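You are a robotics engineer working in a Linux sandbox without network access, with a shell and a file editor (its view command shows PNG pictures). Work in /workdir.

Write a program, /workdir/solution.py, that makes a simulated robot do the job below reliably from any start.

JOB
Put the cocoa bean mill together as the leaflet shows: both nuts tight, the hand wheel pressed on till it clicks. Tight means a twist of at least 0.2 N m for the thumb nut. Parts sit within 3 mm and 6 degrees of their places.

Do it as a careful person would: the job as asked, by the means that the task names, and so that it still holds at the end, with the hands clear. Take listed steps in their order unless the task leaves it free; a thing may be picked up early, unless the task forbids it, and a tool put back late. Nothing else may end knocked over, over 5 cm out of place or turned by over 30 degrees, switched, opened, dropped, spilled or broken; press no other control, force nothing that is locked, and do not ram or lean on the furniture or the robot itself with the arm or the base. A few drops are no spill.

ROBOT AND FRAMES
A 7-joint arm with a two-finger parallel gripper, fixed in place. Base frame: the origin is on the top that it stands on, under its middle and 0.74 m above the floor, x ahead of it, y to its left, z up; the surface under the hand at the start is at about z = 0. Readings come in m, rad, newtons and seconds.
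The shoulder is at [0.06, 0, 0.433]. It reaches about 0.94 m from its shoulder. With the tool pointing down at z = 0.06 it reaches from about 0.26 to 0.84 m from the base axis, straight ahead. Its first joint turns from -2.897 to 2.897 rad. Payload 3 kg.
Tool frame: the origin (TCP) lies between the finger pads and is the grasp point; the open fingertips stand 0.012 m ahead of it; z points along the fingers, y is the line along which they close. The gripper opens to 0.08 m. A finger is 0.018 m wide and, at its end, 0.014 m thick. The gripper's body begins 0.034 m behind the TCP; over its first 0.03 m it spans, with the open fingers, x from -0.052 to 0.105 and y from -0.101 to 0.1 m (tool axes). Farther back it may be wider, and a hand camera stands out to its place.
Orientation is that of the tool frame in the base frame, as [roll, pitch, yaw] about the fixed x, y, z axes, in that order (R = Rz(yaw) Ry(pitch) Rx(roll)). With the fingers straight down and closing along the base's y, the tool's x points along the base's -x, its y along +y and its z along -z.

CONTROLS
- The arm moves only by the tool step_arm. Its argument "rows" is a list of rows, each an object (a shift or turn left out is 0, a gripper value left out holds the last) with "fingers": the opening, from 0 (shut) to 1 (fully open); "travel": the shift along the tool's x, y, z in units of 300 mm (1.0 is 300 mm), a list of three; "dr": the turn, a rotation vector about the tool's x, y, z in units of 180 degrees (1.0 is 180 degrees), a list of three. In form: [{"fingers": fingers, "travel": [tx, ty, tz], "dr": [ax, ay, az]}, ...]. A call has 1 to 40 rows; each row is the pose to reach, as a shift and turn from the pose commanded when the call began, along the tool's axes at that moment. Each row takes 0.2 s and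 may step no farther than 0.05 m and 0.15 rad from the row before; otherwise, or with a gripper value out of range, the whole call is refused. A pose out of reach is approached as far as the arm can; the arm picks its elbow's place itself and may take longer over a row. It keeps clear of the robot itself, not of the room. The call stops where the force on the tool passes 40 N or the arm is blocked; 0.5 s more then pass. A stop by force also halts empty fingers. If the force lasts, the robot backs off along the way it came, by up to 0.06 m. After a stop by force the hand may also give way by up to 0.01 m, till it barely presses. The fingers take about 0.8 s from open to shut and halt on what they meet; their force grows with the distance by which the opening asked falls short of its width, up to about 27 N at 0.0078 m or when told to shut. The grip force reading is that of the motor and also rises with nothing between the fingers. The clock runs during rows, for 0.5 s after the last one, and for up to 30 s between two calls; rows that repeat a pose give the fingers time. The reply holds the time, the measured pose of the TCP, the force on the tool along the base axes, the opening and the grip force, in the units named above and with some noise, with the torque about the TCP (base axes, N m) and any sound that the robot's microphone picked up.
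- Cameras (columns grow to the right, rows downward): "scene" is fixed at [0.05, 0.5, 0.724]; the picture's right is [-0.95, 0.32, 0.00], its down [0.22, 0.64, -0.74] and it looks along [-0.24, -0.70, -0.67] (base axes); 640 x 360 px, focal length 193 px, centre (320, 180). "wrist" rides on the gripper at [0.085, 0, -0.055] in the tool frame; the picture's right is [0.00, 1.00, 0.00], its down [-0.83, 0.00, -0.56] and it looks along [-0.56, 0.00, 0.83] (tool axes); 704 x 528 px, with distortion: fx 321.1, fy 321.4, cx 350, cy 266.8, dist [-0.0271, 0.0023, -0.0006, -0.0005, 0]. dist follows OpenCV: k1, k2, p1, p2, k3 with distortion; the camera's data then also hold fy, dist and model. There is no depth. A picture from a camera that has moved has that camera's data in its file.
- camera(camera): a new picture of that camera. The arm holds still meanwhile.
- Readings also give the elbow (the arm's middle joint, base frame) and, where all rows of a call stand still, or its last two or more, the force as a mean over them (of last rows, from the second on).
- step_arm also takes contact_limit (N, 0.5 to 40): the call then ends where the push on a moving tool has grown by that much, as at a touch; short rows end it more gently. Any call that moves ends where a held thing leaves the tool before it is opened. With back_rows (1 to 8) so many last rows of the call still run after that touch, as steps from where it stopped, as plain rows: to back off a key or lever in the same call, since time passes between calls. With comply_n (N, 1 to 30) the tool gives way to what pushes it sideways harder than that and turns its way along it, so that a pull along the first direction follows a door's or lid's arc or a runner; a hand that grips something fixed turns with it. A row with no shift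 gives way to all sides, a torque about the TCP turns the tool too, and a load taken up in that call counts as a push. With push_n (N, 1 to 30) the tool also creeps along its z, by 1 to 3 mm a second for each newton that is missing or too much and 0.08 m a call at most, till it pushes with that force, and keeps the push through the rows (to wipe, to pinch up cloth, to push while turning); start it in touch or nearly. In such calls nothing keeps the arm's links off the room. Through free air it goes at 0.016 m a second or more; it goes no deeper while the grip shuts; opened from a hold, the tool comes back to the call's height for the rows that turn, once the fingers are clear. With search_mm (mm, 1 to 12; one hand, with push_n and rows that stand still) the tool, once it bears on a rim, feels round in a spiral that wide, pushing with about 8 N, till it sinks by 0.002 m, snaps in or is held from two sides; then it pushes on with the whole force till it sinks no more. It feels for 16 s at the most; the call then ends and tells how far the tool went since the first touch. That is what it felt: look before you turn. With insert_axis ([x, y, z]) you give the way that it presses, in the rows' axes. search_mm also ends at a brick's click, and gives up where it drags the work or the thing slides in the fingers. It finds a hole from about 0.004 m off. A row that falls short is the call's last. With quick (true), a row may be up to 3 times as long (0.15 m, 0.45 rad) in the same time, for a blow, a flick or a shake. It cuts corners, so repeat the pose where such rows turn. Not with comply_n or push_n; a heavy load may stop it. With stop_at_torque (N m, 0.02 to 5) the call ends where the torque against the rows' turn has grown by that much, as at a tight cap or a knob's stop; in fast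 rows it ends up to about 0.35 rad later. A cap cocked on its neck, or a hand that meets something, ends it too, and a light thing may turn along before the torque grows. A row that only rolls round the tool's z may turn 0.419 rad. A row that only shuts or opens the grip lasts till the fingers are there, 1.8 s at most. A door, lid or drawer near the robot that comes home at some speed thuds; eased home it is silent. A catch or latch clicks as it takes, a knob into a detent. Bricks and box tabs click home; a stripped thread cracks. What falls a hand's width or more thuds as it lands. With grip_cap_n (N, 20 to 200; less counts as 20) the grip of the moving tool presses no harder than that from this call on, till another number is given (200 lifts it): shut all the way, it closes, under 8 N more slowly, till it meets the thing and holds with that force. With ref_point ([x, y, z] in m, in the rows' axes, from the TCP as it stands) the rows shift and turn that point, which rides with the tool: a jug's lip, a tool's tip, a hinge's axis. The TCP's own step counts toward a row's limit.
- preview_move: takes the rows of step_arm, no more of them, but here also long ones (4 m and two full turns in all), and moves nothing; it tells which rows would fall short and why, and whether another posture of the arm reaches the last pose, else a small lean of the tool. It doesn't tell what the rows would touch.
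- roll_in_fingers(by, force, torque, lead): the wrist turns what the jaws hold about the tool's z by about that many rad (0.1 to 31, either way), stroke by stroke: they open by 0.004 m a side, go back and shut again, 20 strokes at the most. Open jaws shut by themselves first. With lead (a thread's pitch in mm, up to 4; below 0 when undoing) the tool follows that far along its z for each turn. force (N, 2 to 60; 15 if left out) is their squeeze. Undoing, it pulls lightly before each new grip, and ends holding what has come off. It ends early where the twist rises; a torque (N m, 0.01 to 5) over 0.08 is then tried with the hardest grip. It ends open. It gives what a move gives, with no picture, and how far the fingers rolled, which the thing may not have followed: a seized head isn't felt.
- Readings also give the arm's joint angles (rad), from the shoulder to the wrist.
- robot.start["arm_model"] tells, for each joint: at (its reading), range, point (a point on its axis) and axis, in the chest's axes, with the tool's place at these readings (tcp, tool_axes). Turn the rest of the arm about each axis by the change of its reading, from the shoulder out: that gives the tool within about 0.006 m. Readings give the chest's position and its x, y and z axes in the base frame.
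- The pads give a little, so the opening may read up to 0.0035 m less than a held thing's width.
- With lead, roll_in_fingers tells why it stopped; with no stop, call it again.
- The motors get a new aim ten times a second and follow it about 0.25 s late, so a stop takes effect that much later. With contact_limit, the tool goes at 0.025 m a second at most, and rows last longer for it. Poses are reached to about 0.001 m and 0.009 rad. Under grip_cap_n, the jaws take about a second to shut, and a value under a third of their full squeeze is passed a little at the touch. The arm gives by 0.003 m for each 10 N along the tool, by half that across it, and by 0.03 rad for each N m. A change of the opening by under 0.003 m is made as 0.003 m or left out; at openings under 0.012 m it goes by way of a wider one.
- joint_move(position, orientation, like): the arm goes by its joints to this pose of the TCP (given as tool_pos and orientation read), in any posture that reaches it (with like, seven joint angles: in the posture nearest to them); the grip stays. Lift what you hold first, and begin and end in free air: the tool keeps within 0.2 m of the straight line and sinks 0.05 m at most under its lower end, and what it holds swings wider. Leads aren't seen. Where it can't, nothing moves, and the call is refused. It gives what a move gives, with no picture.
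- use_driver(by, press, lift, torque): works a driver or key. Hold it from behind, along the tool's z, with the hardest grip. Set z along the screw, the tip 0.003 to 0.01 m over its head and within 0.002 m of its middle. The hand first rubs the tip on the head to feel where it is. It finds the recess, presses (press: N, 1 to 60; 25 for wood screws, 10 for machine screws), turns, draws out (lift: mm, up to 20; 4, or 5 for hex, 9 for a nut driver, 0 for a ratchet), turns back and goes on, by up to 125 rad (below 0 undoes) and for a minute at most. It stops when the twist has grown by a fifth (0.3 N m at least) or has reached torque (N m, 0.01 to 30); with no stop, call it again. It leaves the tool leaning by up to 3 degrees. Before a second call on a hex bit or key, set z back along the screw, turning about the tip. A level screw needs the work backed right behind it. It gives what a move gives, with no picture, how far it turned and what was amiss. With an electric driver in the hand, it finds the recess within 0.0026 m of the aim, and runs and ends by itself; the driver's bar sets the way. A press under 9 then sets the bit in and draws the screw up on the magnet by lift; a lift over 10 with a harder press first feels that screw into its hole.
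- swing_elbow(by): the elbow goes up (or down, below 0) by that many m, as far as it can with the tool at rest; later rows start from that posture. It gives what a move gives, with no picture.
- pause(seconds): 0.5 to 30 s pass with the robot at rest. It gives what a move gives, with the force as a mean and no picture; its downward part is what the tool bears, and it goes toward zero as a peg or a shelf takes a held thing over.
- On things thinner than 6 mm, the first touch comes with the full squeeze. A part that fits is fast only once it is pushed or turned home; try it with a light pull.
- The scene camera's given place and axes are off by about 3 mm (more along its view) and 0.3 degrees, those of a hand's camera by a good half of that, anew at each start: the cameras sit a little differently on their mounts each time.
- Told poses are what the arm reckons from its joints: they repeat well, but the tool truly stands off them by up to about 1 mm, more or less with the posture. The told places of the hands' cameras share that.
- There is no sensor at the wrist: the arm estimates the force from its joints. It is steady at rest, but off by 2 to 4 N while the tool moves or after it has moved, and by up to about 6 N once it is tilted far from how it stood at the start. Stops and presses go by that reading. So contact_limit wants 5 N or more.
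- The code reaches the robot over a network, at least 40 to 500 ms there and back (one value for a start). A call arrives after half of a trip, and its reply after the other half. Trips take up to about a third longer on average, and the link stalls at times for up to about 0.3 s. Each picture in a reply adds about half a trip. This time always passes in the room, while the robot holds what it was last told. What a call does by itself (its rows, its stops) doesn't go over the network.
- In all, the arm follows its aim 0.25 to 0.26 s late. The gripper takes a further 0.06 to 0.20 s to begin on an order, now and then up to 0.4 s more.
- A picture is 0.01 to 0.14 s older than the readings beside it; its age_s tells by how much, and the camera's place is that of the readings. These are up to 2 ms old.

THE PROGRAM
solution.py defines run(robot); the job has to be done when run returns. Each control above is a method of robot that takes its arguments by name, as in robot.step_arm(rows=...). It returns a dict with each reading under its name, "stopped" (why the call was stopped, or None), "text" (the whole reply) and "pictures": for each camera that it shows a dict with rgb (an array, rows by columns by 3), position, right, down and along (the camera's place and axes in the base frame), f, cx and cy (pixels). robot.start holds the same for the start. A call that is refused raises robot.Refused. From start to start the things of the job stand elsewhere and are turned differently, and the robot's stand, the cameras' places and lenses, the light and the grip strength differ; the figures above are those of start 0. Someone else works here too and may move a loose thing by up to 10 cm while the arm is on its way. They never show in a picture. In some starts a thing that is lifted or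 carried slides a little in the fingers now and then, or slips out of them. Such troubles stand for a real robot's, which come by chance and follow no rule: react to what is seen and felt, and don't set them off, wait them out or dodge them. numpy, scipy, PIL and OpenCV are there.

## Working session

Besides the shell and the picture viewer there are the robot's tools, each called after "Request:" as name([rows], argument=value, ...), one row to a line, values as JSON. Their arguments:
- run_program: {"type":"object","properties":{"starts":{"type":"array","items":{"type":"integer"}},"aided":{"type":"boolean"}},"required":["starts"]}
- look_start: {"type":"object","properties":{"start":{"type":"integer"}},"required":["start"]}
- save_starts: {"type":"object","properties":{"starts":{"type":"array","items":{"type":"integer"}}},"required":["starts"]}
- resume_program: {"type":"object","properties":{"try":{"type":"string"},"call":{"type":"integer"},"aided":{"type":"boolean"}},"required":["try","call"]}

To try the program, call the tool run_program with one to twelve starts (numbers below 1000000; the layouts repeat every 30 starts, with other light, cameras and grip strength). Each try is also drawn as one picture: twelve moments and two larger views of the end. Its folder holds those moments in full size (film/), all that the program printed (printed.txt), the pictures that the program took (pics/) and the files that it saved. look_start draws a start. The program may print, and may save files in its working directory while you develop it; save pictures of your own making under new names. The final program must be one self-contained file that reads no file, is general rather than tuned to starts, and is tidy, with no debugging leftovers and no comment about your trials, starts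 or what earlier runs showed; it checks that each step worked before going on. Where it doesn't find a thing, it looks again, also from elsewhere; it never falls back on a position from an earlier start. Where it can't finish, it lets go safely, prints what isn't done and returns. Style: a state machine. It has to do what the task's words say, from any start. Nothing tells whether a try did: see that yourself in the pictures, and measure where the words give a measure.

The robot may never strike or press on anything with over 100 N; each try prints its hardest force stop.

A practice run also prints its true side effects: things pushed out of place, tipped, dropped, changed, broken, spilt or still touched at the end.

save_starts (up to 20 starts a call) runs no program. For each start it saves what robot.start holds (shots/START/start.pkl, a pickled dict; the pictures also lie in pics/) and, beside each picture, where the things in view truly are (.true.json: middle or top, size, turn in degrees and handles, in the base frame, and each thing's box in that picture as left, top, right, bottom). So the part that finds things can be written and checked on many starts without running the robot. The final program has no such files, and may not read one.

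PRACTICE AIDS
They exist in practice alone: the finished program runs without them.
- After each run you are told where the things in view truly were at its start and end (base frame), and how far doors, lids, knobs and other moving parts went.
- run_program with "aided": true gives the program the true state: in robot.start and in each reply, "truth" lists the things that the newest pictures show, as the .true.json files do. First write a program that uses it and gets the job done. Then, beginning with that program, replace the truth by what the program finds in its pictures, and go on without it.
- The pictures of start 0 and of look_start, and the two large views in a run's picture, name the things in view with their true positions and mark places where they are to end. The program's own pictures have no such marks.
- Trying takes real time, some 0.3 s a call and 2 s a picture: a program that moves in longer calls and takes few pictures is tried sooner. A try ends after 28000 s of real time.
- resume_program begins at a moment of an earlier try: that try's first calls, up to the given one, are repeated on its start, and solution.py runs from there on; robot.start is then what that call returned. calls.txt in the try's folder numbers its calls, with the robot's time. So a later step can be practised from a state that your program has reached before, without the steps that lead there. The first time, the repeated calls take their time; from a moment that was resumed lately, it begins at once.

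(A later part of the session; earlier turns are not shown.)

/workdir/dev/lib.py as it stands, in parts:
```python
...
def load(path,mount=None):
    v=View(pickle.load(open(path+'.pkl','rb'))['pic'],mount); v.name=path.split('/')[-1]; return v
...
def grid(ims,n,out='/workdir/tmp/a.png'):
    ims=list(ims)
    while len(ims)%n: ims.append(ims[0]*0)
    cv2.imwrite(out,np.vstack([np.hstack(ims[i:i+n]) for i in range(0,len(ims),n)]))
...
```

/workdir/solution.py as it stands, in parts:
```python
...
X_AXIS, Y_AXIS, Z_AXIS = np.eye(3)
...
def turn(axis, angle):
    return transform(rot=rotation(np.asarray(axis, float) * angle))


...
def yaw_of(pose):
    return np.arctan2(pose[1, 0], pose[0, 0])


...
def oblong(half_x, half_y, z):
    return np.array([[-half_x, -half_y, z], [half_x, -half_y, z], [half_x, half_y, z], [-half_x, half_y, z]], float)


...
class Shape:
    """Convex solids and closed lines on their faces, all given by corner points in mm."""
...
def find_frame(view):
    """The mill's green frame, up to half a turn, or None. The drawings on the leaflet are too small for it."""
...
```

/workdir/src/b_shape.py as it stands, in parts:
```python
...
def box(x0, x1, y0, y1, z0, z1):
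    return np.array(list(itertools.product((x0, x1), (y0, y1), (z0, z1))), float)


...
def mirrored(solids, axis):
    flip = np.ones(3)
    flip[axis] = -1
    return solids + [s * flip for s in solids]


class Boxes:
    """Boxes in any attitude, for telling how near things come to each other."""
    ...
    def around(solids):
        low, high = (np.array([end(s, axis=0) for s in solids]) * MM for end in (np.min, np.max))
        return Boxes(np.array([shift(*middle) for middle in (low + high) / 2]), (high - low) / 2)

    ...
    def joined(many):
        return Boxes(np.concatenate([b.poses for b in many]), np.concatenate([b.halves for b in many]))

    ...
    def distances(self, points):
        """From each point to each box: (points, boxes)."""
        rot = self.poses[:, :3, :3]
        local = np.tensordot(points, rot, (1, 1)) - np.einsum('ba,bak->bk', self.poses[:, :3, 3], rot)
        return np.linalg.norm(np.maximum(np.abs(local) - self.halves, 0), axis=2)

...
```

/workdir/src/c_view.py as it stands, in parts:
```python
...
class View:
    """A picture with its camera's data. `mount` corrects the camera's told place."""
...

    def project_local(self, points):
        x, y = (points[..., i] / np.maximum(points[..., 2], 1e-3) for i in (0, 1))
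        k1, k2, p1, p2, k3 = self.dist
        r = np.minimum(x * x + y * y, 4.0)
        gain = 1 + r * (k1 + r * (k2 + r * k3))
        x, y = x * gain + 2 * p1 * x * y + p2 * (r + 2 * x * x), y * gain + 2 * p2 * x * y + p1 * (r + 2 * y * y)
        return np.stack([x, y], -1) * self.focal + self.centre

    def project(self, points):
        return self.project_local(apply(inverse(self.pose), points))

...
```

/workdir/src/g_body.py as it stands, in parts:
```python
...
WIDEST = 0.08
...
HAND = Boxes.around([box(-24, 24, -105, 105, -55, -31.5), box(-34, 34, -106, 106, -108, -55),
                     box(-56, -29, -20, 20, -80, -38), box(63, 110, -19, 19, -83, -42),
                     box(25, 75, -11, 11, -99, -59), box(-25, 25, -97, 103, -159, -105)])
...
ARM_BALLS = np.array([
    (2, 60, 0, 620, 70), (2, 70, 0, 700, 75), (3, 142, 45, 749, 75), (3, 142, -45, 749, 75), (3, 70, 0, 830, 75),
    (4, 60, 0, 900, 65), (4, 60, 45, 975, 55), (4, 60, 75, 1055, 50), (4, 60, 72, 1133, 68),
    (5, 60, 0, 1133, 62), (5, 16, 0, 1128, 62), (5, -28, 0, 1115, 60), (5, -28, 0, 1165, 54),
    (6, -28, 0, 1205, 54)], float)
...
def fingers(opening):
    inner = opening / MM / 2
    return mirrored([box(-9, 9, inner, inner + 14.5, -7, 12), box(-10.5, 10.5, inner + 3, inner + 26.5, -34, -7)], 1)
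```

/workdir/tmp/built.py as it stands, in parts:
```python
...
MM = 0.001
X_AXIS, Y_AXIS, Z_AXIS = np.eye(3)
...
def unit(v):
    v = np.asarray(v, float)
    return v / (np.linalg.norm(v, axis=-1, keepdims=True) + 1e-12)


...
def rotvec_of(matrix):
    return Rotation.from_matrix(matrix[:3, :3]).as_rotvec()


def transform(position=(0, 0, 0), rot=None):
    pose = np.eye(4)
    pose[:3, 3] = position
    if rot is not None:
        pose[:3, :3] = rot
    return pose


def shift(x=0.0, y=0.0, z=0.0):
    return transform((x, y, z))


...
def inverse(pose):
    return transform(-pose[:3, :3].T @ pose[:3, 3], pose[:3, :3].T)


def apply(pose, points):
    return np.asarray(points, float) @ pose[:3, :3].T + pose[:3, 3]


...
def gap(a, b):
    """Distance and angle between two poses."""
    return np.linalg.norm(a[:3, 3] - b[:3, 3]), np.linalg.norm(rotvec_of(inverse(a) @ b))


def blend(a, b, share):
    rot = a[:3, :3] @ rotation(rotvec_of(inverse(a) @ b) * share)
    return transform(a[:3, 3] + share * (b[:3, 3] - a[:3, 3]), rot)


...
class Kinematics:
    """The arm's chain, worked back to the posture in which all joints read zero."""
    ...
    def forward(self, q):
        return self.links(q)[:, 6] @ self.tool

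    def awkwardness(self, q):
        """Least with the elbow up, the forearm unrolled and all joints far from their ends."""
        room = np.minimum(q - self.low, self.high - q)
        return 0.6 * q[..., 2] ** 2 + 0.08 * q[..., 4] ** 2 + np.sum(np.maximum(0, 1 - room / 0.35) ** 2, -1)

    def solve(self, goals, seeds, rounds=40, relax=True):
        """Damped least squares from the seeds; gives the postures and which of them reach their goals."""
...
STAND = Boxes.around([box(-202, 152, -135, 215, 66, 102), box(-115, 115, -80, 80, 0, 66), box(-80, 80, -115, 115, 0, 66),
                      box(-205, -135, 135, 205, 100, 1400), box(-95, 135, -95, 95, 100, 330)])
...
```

View /workdir/tmp/a.png

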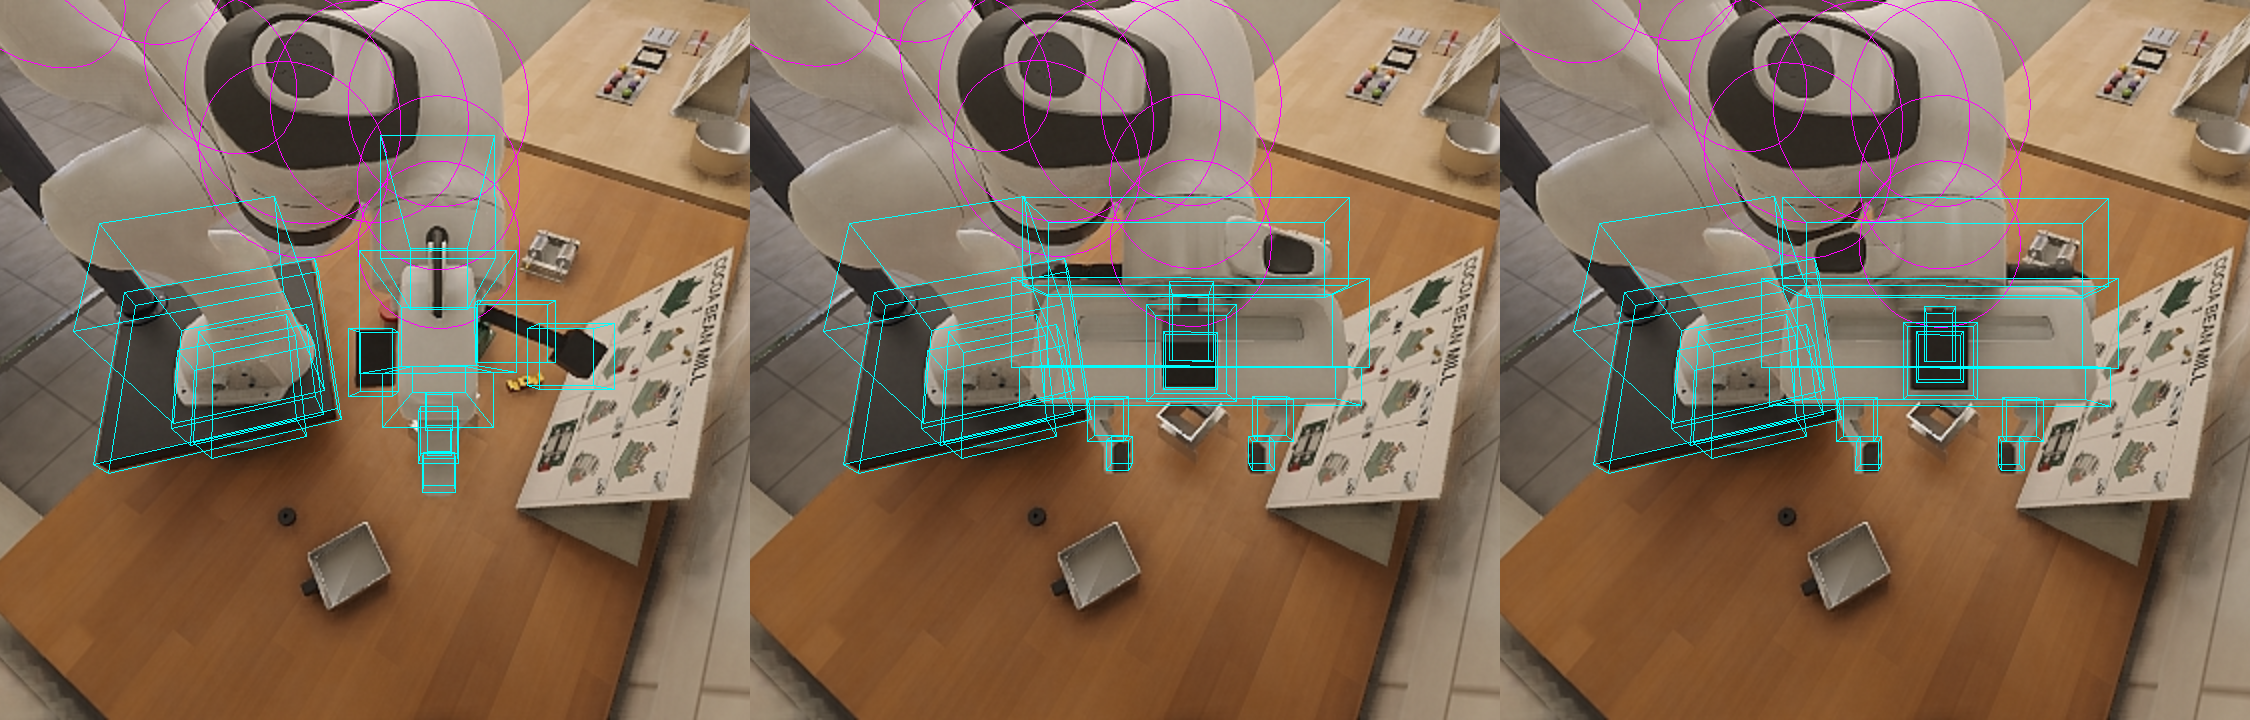

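```bash
cd /workdir && python3 - <<'EOF'
s=open('src/g_body.py').read()
s+='''

def gripper(opening, load=None):
    """The boxes of the hand, its fingers and what they hold."""
    return Boxes.joined([HAND, Boxes.around(fingers(opening))] + ([] if load is None else [load]))


def finger_outlines(opening):
    """The convex pieces of both fingers as they look in a picture."""
    def level(z, inner, outer, half):
        return box(-half, half, opening / MM / 2 + inner, opening / MM / 2 + outer, z, z)
    pieces = [np.vstack([level(12.5, -0.3, 12.5, 9.3), level(-6.5, -0.3, 15, 9.3)]),
              np.vstack([level(-5, 4, 15.5, 9.5), level(-24, 10, 27, 11), level(-36, 10, 27, 11)]),
              np.vstack([level(-24, 8, 27, 11), level(-45, -2, 27, 11)])]
    return [piece * MM for piece in mirrored(pieces, 1)]
'''
open('src/g_body.py','w').write(s)
EOF
cat > src/h_arm.py <<'EOF'
# --------------------------------------------------------------------------
# Driving the arm
# --------------------------------------------------------------------------

class Arm:
    """The robot's controls in terms of poses, with its latest readings."""

    ROW_TIME, MOST_ROWS = 0.2, 40

    def __init__(self, robot):
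        self.robot = robot
        self.kinematics = Kinematics(robot.start)
        self.mount = np.zeros(6)
        self.note(robot.start)
        self.camera = inverse(self.pose) @ View(robot.start['pictures']['wrist']).told

    def note(self, reply):
        """Takes in a reply; tells whether the call ran to its end."""
        self.pose = transform(reply['tool_pos'], Rotation.from_euler('xyz', reply['orientation']).as_matrix())
        self.q = np.array(reply['joint angles'])
        self.width, self.force = reply['grip_width'], np.array(reply['wrist_force'])
        self.text = reply.get('text', '')
        return reply.get('stopped') is None

    def send(self, steps, opening=None, **options):
        """Runs steps, given as transforms from the pose at the call's start."""
        rows = [{'travel': (step[:3, 3] / 0.3).tolist(), 'dr': (rotvec_of(step) / np.pi).tolist()} for step in steps]
        if opening is not None:
            for row in rows:
                row['fingers'] = float(np.clip(opening / WIDEST, 0, 1))
        return self.note(self.robot.step_arm(rows=rows, **options))

    def glide(self, *goals, speed=0.15, **options):
        """Moves the tool along straight lines through the goals; tells whether nothing stopped it."""
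        path = [self.pose]
        for goal in goals:
            distance, angle = gap(path[-1], goal)
            count = int(max(distance / (speed * self.ROW_TIME), angle / 0.12)) + 1
            path += [blend(path[-1], goal, (i + 1) / count) for i in range(count)]
        for first in range(0, len(path) - 1, self.MOST_ROWS):
            steps = inverse(path[first]) @ np.array(path[first + 1:first + 1 + self.MOST_ROWS])
            if not self.send(steps, **options):
                return False
        return True

    def swing(self, q):
        """Goes to a posture by the joints; tells whether it got there."""
        goal = self.kinematics.forward(q)[0]
        angles = Rotation.from_matrix(goal[:3, :3]).as_euler('xyz')
        try:
            reply = self.robot.joint_move(position=goal[:3, 3].tolist(), orientation=angles.tolist(), like=q.tolist())
        except self.robot.Refused:
            return False
        return self.note(reply) and gap(self.pose, goal)[0] < 0.01

    def grip(self, opening, **options):
        self.send([np.eye(4)] * 2, opening, **options)

    def rest(self, seconds=0.5):
        self.note(self.robot.pause(seconds=seconds))

    def look(self):
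        """A picture from the hand, with the fingers masked out."""
        view = View(self.robot.camera(camera='wrist')['pictures']['wrist'], self.mount)
        self.pose = view.told @ inverse(self.camera)
        view.hide([apply(self.pose, piece) for piece in finger_outlines(self.width)])
        return view


# --------------------------------------------------------------------------
# Planning postures and ways that keep clear of things
# --------------------------------------------------------------------------

class Planner:
    """Plans for the arm with a given gripper body among given obstacles."""

    WAY_GAP = 0.02

    def __init__(self, arm, body, obstacles):
        self.arm, self.kinematics, self.body, self.obstacles = arm, arm.kinematics, body, obstacles

    def hand_clearance(self, poses):
        return self.obstacles.clearance(self.body, poses)

    def arm_clearance(self, q):
        links = self.kinematics.links(q)[:, ARM_BALLS[:, 0].astype(int)]
        balls = np.einsum('nkab,kb->nka', links[..., :3, :3], ARM_BALLS[:, 1:4] * MM) + links[..., :3, 3]
        gaps = self.obstacles.distances(balls.reshape(-1, 3)).min(1).reshape(len(links), -1) - ARM_BALLS[:, 4] * MM
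        return np.minimum(gaps.min(1), Boxes.FAR)

    def clearance(self, q):
        return np.minimum(self.arm_clearance(q), self.hand_clearance(self.kinematics.forward(q)))

    def postures(self, goals, near):
        """The best posture for each goal, and its cost: infinite where no posture keeps the links clear."""
        q, reached = self.kinematics.postures(goals)
        room = np.full(reached.shape, -1.0)
        if reached.any():
            room[reached] = self.arm_clearance(q[reached])
        cost = self.kinematics.awkwardness(q) + 0.03 * np.sum((q - np.reshape(near, (-1, 1, 7))) ** 2, 2)
        cost = np.where(room > 0, cost + 40 * np.maximum(0, 0.02 - room), np.inf)
        best = np.arange(len(q)), cost.argmin(1)
        return q[best], cost[best]

    def follow(self, q, goals):
        """Carries postures on to nearby goals; tells which get there with the links clear."""
        moved, reached = self.kinematics.solve(np.asarray(goals), q, rounds=14, relax=False)
        return moved, reached & (np.abs(moved - q).max(1) < 1.0) & (self.arm_clearance(moved) > 0)

    def is_open(self, a, b):
        """Whether the joints can go straight from a to b, with room to spare except near the ends."""
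        q = np.linspace(a, b, int(np.abs(b - a).max() / 0.03) + 3)
        places = self.kinematics.forward(q)[:, :3, 3]
        room = self.clearance(q)
        start, end = (room[i] - MM + 0.15 * np.linalg.norm(places - places[i], axis=1) for i in (0, -1))
        return bool(np.all(room >= np.minimum(self.WAY_GAP, np.minimum(start, end))))

    def raised(self, q, height):
        """A posture like q with the tool higher, drawn in toward the shoulder where it has to be."""
        pose = self.kinematics.forward(q)[0]
        inward = unit((self.kinematics.shoulder - pose[:3, 3]) * (1, 1, 0))
        goals = [shift(*(height * (Z_AXIS + share * inward))) @ pose for share in (0, 0.5, -0.5, 1, -1)]
        moved, good = self.follow(np.tile(q, (len(goals), 1)), goals)
        return moved[good.argmax()] if good.any() and height > 0 else q

    def ways(self, goal):
        """Open ways to a posture as lists of postures, the lowest first."""
        start = self.arm.q
        heights = (0, 0.04, 0.09, 0.16, 0.26)
        ups = [q for q in (self.raised(start, h) for h in heights) if self.is_open(start, q)]
        downs = [q for q in (self.raised(goal, h) for h in heights) if self.is_open(q, goal)]
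        pairs = sorted(itertools.product(range(len(ups)), range(len(downs))), key=lambda p: (max(p), sum(p)))
        for i, j in pairs:
            if self.is_open(ups[i], downs[j]):
                yield [ups[i], downs[j], goal]
        for i, j in pairs:
            via = (ups[i] + downs[j]) / 2
            via[1:6] = -0.1, 0, 2.1, 0, 1.0
            if self.is_open(ups[i], via) and self.is_open(via, downs[j]):
                yield [ups[i], via, downs[j], goal]

    def legs(self, a, b):
        """Cuts a move into legs over which the tool strays little from a straight line."""
        places = self.kinematics.forward(np.linspace(a, b, 9))[:, :3, 3]
        stray = np.linalg.norm(places - np.linspace(places[0], places[-1], 9), axis=1).max()
        if stray < 0.14 and places[:, 2].min() > min(places[0, 2], places[-1, 2]) - 0.03:
            return [b] if np.abs(b - a).max() > 0.003 else []
        return self.legs(a, (a + b) / 2) + self.legs((a + b) / 2, b)

    def travel(self, goal):
        """Takes the arm to a posture; tells whether it got there."""
        for attempt in range(3):
            way = next(itertools.islice(self.ways(goal), attempt, None), None)
            if way is None:
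                return False
            legs = [q for a, b in zip([self.arm.q] + way, way) for q in self.legs(a, b)]
            if all(self.arm.swing(q) for q in legs):
                return True
        return False

    def visit(self, goals, costs):
        """Goes to the best of several poses; gives its index, or None."""
        goals = np.asarray(goals)
        costs = np.where(self.hand_clearance(goals) > 0.008, costs, np.inf)
        order = [i for i in np.argsort(costs) if np.isfinite(costs[i])]
        for first in range(0, len(order), 40):
            batch = order[first:first + 40]
            q, cost = self.postures(goals[batch], self.arm.q)
            for i in np.argsort(cost + costs[batch])[:3]:
                if np.isfinite(cost[i]) and self.travel(q[i]):
                    return batch[i]
        return None
EOF
python3 - <<'EOF'
s=open('/workdir/src/c_view.py').read()
s=s.replace('''    def project_local(self, points):''','''    def hide(self, pieces):
        """Masks out convex pieces, each given by its corners."""
        mask = self.free.astype(np.uint8)
        for piece in pieces:
            cv2.fillConvexPoly(mask, cv2.convexHull(np.round(self.project(piece)).astype(np.int32)), 0)
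        self.free = cv2.erode(mask, np.ones((5, 5))) > 0

    def project_local(self, points):''')
open('/workdir/src/c_view.py','w').write(s)
EOF
cat > dev/t1.py <<'EOF'
from lib import *
S=pickle.load(open('shots/10/start.pkl','rb'))
cam=inverse(transform(S['tool_pos'],Rotation.from_euler('xyz',S['orientation']).as_matrix()))@View(S['pictures']['wrist']).told
ims=[]
for n,w in (('fing100',.08),('fing25',.02),('fing0',0)):
    v=load('runs/009_start10/'+n); T=v.told@inverse(cam); v.hide([apply(T,p) for p in finger_outlines(w)])
    im=v.rgb[...,::-1].copy(); e=cv2.Canny(v.free.astype(np.uint8)*255,10,20)>0; im[e]=(255,0,255); ims.append(cv2.resize(im[320:],None,fx=2,fy=2))
grid(ims,1)
EOF
python3 dev/t1.py
```

```text
(no output)
```

View /workdir/tmp/a.png

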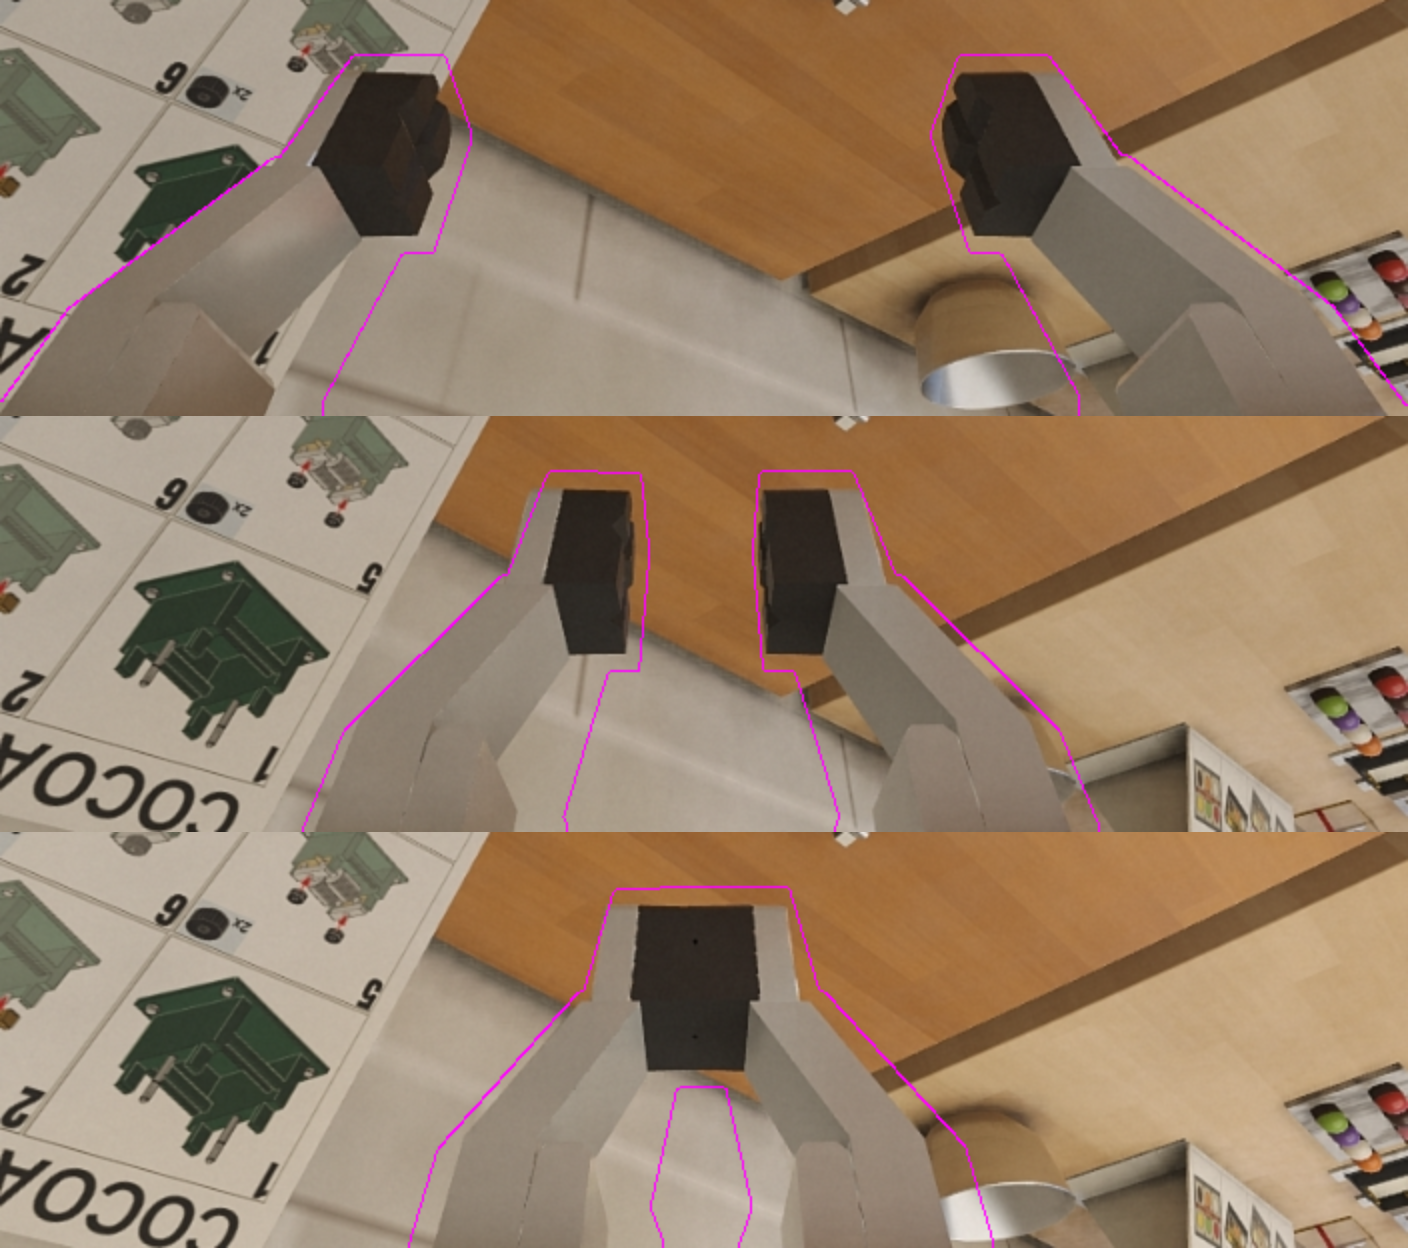

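```bash
cd /workdir && cat >> src/d_parts.py <<'EOF'
EOF
python3 - <<'EOF'
s=open('/workdir/src/d_parts.py').read().rstrip('\n')
s+='''
LEAFLET = Shape([np.vstack([oblong(210, 96.5, 0), box(-210, 210, 37, 39, 264, 265)])])


'''
open('/workdir/src/d_parts.py','w').write(s)
EOF
cat > dev/exp3.py <<'EOF'
import pickle
GAZE = turn(X_AXIS, 0.25)
TABLE = Boxes.around([box(-2000, 2000, -2000, 2000, -200, 0)])
def viewpoint(arm,target,distance,tilt,azimuth,roll):
    lean=turn((-np.sin(azimuth),np.cos(azimuth),0),tilt)
    return shift(*target)@lean@turn(Z_AXIS,roll)@shift(z=distance)@turn(X_AXIS,np.pi)@inverse(arm.camera@GAZE)
def look_at(arm,obst,target,distance,yaw):
    goals=[];costs=[]
    for tilt in (0,0.25,0.5):
        for az in (np.arange(8)*np.pi/4 if tilt else [0]):
            for roll in np.arange(12)*np.pi/6:
                goals.append(viewpoint(arm,target,distance,tilt,az,yaw+roll)); costs.append(3*tilt+1.5*abs(np.sin(roll)))
    i=Planner(arm,gripper(0.08),obst).visit(goals,np.array(costs))
    print('look_at',np.round(target,2),None if i is None else round(costs[i],2),np.round(arm.q,1))
    return i is not None
def run(robot):
    import time
    arm=Arm(robot); n=[0]
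    cam=robot.camera
    class R:
        Refused=robot.Refused
        def __getattr__(s,k): return getattr(robot,k)
        def camera(s,camera):
            r=cam(camera=camera); s.last=r; return r
    arm.robot=R()
    def look(name):
        v=arm.look(); r=arm.robot.last
        pickle.dump({'pic':dict(r['pictures']['wrist']),'truth':r.get('truth'),'pose':arm.pose,'width':arm.width,'q':arm.q},open(name+'.pkl','wb')); return v
    high=Boxes.joined([STAND,Boxes.around([box(-2000,2000,-2000,2000,-200,268)])])
    v=View(robot.start['pictures']['wrist']); v.hide([apply(arm.pose,p) for p in finger_outlines(arm.width)])
    fit=find_frame(v); home=arm.pose.copy(); home[2,3]=max(home[2,3],0.36); k=0
    for yaw in (np.pi/2,-np.pi/2,np.pi):
        if fit is not None and fit.score>0.42: break
        if Planner(arm,gripper(0.08),high).visit([home@turn(Z_AXIS,yaw)],np.zeros(1)) is not None:
            fit=find_frame(look('round%d'%k)); k+=1
    print('frame',fit.pose[:2,3],np.degrees(yaw_of(fit.pose)),fit.score)
    look_at(arm,high,fit.pose[:3,3],0.5,yaw_of(fit.pose)); v=look('s0')
    fit=find_frame(v); F=fit.pose; print('frame',fit.pose[:2,3],np.degrees(yaw_of(fit.pose)),fit.score)
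    L=[t for t in robot.start['truth']+arm.robot.last['truth'] if t['name']=='leaflet'][0]
    if apply(inverse(F),L['centre'])[1]<0: F=F@turn(Z_AXIS,np.pi)
    walls=Boxes.around([box(-2000,2000,430,900,0,2000),box(720,1200,-2000,2000,0,2000)]).moved(F)
    for k,x in enumerate((-0.3,0.3)):
        if look_at(arm,Boxes.joined([high,walls]),apply(F,(x,-0.04,0)),0.48,yaw_of(F)): look('s%d'%(k+1))
    low=Boxes.joined([STAND,walls,Boxes.around([box(-2000,2000,-2000,2000,-200,112)]),Boxes.around([box(-350,300,190,430,0,150),box(-350,300,260,430,0,268)]).moved(F)])
    for k in range(4):
        yaw=np.radians(45+90*k); goals=[F@turn(Z_AXIS,yaw+d)@shift(r,0,z)@turn(X_AXIS,np.pi) for d in (0,-0.4,0.4) for r,z in ((0.06,0.16),(0.02,0.16),(0.04,0.21))]
        i=Planner(arm,gripper(0.08),low).visit(goals,np.arange(len(goals))*0.3)
        print('cal',k,i,np.round(arm.q,1))
        if i is not None: arm.rest(); look('c%d'%k)
    pickle.dump(F,open('frame.pkl','wb'))
EOF
cat src/*.py dev/exp3.py > solution.py
```

```text
(no output)
```

Request:
run_program(starts=[0,10], aided=true)

```text
start 0: the program ran to its end; ended at 38 s after 21 calls; force stops 0; side effects: none; picture: runs/010_start0/film.png
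truly, at the start (base frame, m): brass bearing block middle [0.352, -0.122, 0.009], turned -173.0 degrees; clamp bar middle [0.54, 0.017, 0.006], turned 151.0 degrees; brass bearing block middle [0.271, -0.062, 0.009], turned 96.0 degrees; clamp bar middle [0.491, -0.257, 0.006], turned -115.0 degrees; drive roller middle [0.275, 0.079, 0.027], turned -113.0 degrees; idle roller middle [0.292, 0.144, 0.027], turned -113.0 degrees; bean hopper middle [0.728, -0.461, 0.054], turned 165.0 degrees; nib pan middle [0.76, -0.239, 0.015], turned 35.0 degrees; thumb nut middle [0.639, -0.114, 0.008], turned 38.0 degrees; thumb nut middle [0.566, -0.035, 0.008], turned -17.0 degrees; hand wheel middle [0.638, -0.284, 0.015], turned 40.0 degrees; leaflet middle [0.631, 0.169, 0.133], turned -40.0 degrees; roller rest middle [0.279, 0.112, 0.015], turned -23.0 degrees
truly, at the end (base frame, m): brass bearing block middle [0.352, -0.122, 0.009], turned -173.0 degrees; clamp bar middle [0.54, 0.017, 0.006], turned 151.0 degrees; brass bearing block middle [0.271, -0.062, 0.009], turned 96.0 degrees; clamp bar middle [0.491, -0.257, 0.006], turned -115.0 degrees; drive roller middle [0.275, 0.079, 0.027], turned -113.0 degrees; idle roller middle [0.292, 0.144, 0.027], turned -113.0 degrees; nib pan middle [0.76, -0.239, 0.015], turned 35.0 degrees; thumb nut middle [0.639, -0.114, 0.008], turned 38.0 degrees; thumb nut middle [0.566, -0.035, 0.008], turned -17.0 degrees; hand wheel middle [0.638, -0.284, 0.015], turned 40.0 degrees; leaflet middle [0.631, 0.169, 0.133], turned -40.0 degrees; roller rest middle [0.279, 0.112, 0.015], turned -23.0 degrees
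frame [ 0.48947379 -0.11391411] 134.8426021956662 0.6467239
look_at [ 0.49 -0.11  0.  ] 0.0 [-0.5 -0.4 -0.   2.6  0.4  0.9  1.6]
frame [ 0.49143043 -0.11203565] 134.85958891837302 0.7186797
look_at [0.25 0.07 0.  ] 0.0 [ 0.5 -0.7  0.   2.7 -0.1  1.4 -0.2]
look_at [ 0.67 -0.35  0.  ] 0.0 [-0.3  0.7 -0.1  1.  -0.3  1.5 -1.1]
cal 0 0 [-0.4  0.4  0.1  2.4 -0.1  0.4 -3.3]
cal 1 0 [ 0.   0.3 -0.1  2.6  0.1  0.3  1.4]
cal 2 0 [-0.4  0.2  0.1  2.7 -0.1  0.2 -0.3]
cal 3 0 [-0.5  0.3  0.1  2.5 -0.1  0.3 -1.9]

start 10: the program ran to its end; ended at 40 s after 25 calls; force stops 0; side effects: none; picture: runs/010_start10/film.png
truly, at the start (base frame, m): brass bearing block middle [0.337, 0.21, 0.009], turned 167.0 degrees; clamp bar middle [0.374, 0.114, 0.006], turned -57.0 degrees; brass bearing block middle [0.489, -0.112, 0.009], turned 91.0 degrees; clamp bar middle [0.468, 0.121, 0.006], turned -23.0 degrees; drive roller middle [0.637, 0.204, 0.027], turned 139.0 degrees; idle roller middle [0.692, 0.168, 0.027], turned 139.0 degrees; bean hopper middle [0.316, -0.167, 0.054], turned 127.0 degrees; nib pan middle [0.116, -0.345, 0.015], turned -75.0 degrees; thumb nut middle [0.042, -0.246, 0.008], turned 73.0 degrees; thumb nut middle [0.195, -0.028, 0.008], turned -47.0 degrees; hand wheel middle [0.286, 0.115, 0.015], turned 127.0 degrees; roller rest middle [0.667, 0.19, 0.015], turned -131.0 degrees
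truly, at the end (base frame, m): brass bearing block middle [0.337, 0.21, 0.009], turned 167.0 degrees; clamp bar middle [0.374, 0.114, 0.006], turned -57.0 degrees; brass bearing block middle [0.489, -0.112, 0.009], turned 91.0 degrees; clamp bar middle [0.468, 0.121, 0.006], turned -23.0 degrees; drive roller middle [0.637, 0.204, 0.027], turned 139.0 degrees; idle roller middle [0.692, 0.168, 0.027], turned 139.0 degrees; bean hopper middle [0.316, -0.167, 0.054], turned 127.0 degrees; nib pan middle [0.116, -0.345, 0.015], turned -75.0 degrees; thumb nut middle [0.042, -0.246, 0.008], turned 73.0 degrees; thumb nut middle [0.195, -0.028, 0.008], turned -47.0 degrees; hand wheel middle [0.286, 0.115, 0.015], turned 127.0 degrees; leaflet middle [0.602, -0.229, 0.133], turned -131.0 degrees; roller rest middle [0.667, 0.19, 0.015], turned -131.0 degrees
frame [0.37947669 0.00540286] 45.07717604944253 0.5690261
look_at [0.38 0.01 0.  ] 0.0 [-0.2 -0.4  0.   2.5  0.2  1.4  0.5]
frame [ 0.36661263 -0.00666903] 45.33739838334869 0.45630562
look_at [0.55 0.23 0.  ] 0.0 [0.2 0.2 0.  1.9 0.3 1.3 0.9]
look_at [ 0.13 -0.19  0.  ] 0.0 [-1.  -0.7 -0.1  2.7 -0.1  1.4 -0.2]
cal 0 0 [-0.5  0.1  0.2  3.  -0.2  0.1 -1.7]
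cal 1 0 [-0.1  0.2  0.1  2.8 -0.1  0.2 -3.1]
cal 2 0 [ 0.3  0.1 -0.1  3.   0.1  0.1  1.7]
cal 3 3 [-0.4  0.3  0.6  2.7  2.5 -0.3 -1.9]
```

```bash
cd /workdir && sed -i "s/^    print('look_at'.*$/    if i is None: print('no view',target)/; s/^        print('cal',k,i,np.round(arm.q,1))/        if i is None: print('no cal',k)/; s/^    print('frame',fit.pose.*$//" dev/exp3.py && cat src/*.py dev/exp3.py > solution.py
```

```text
(no output)
```

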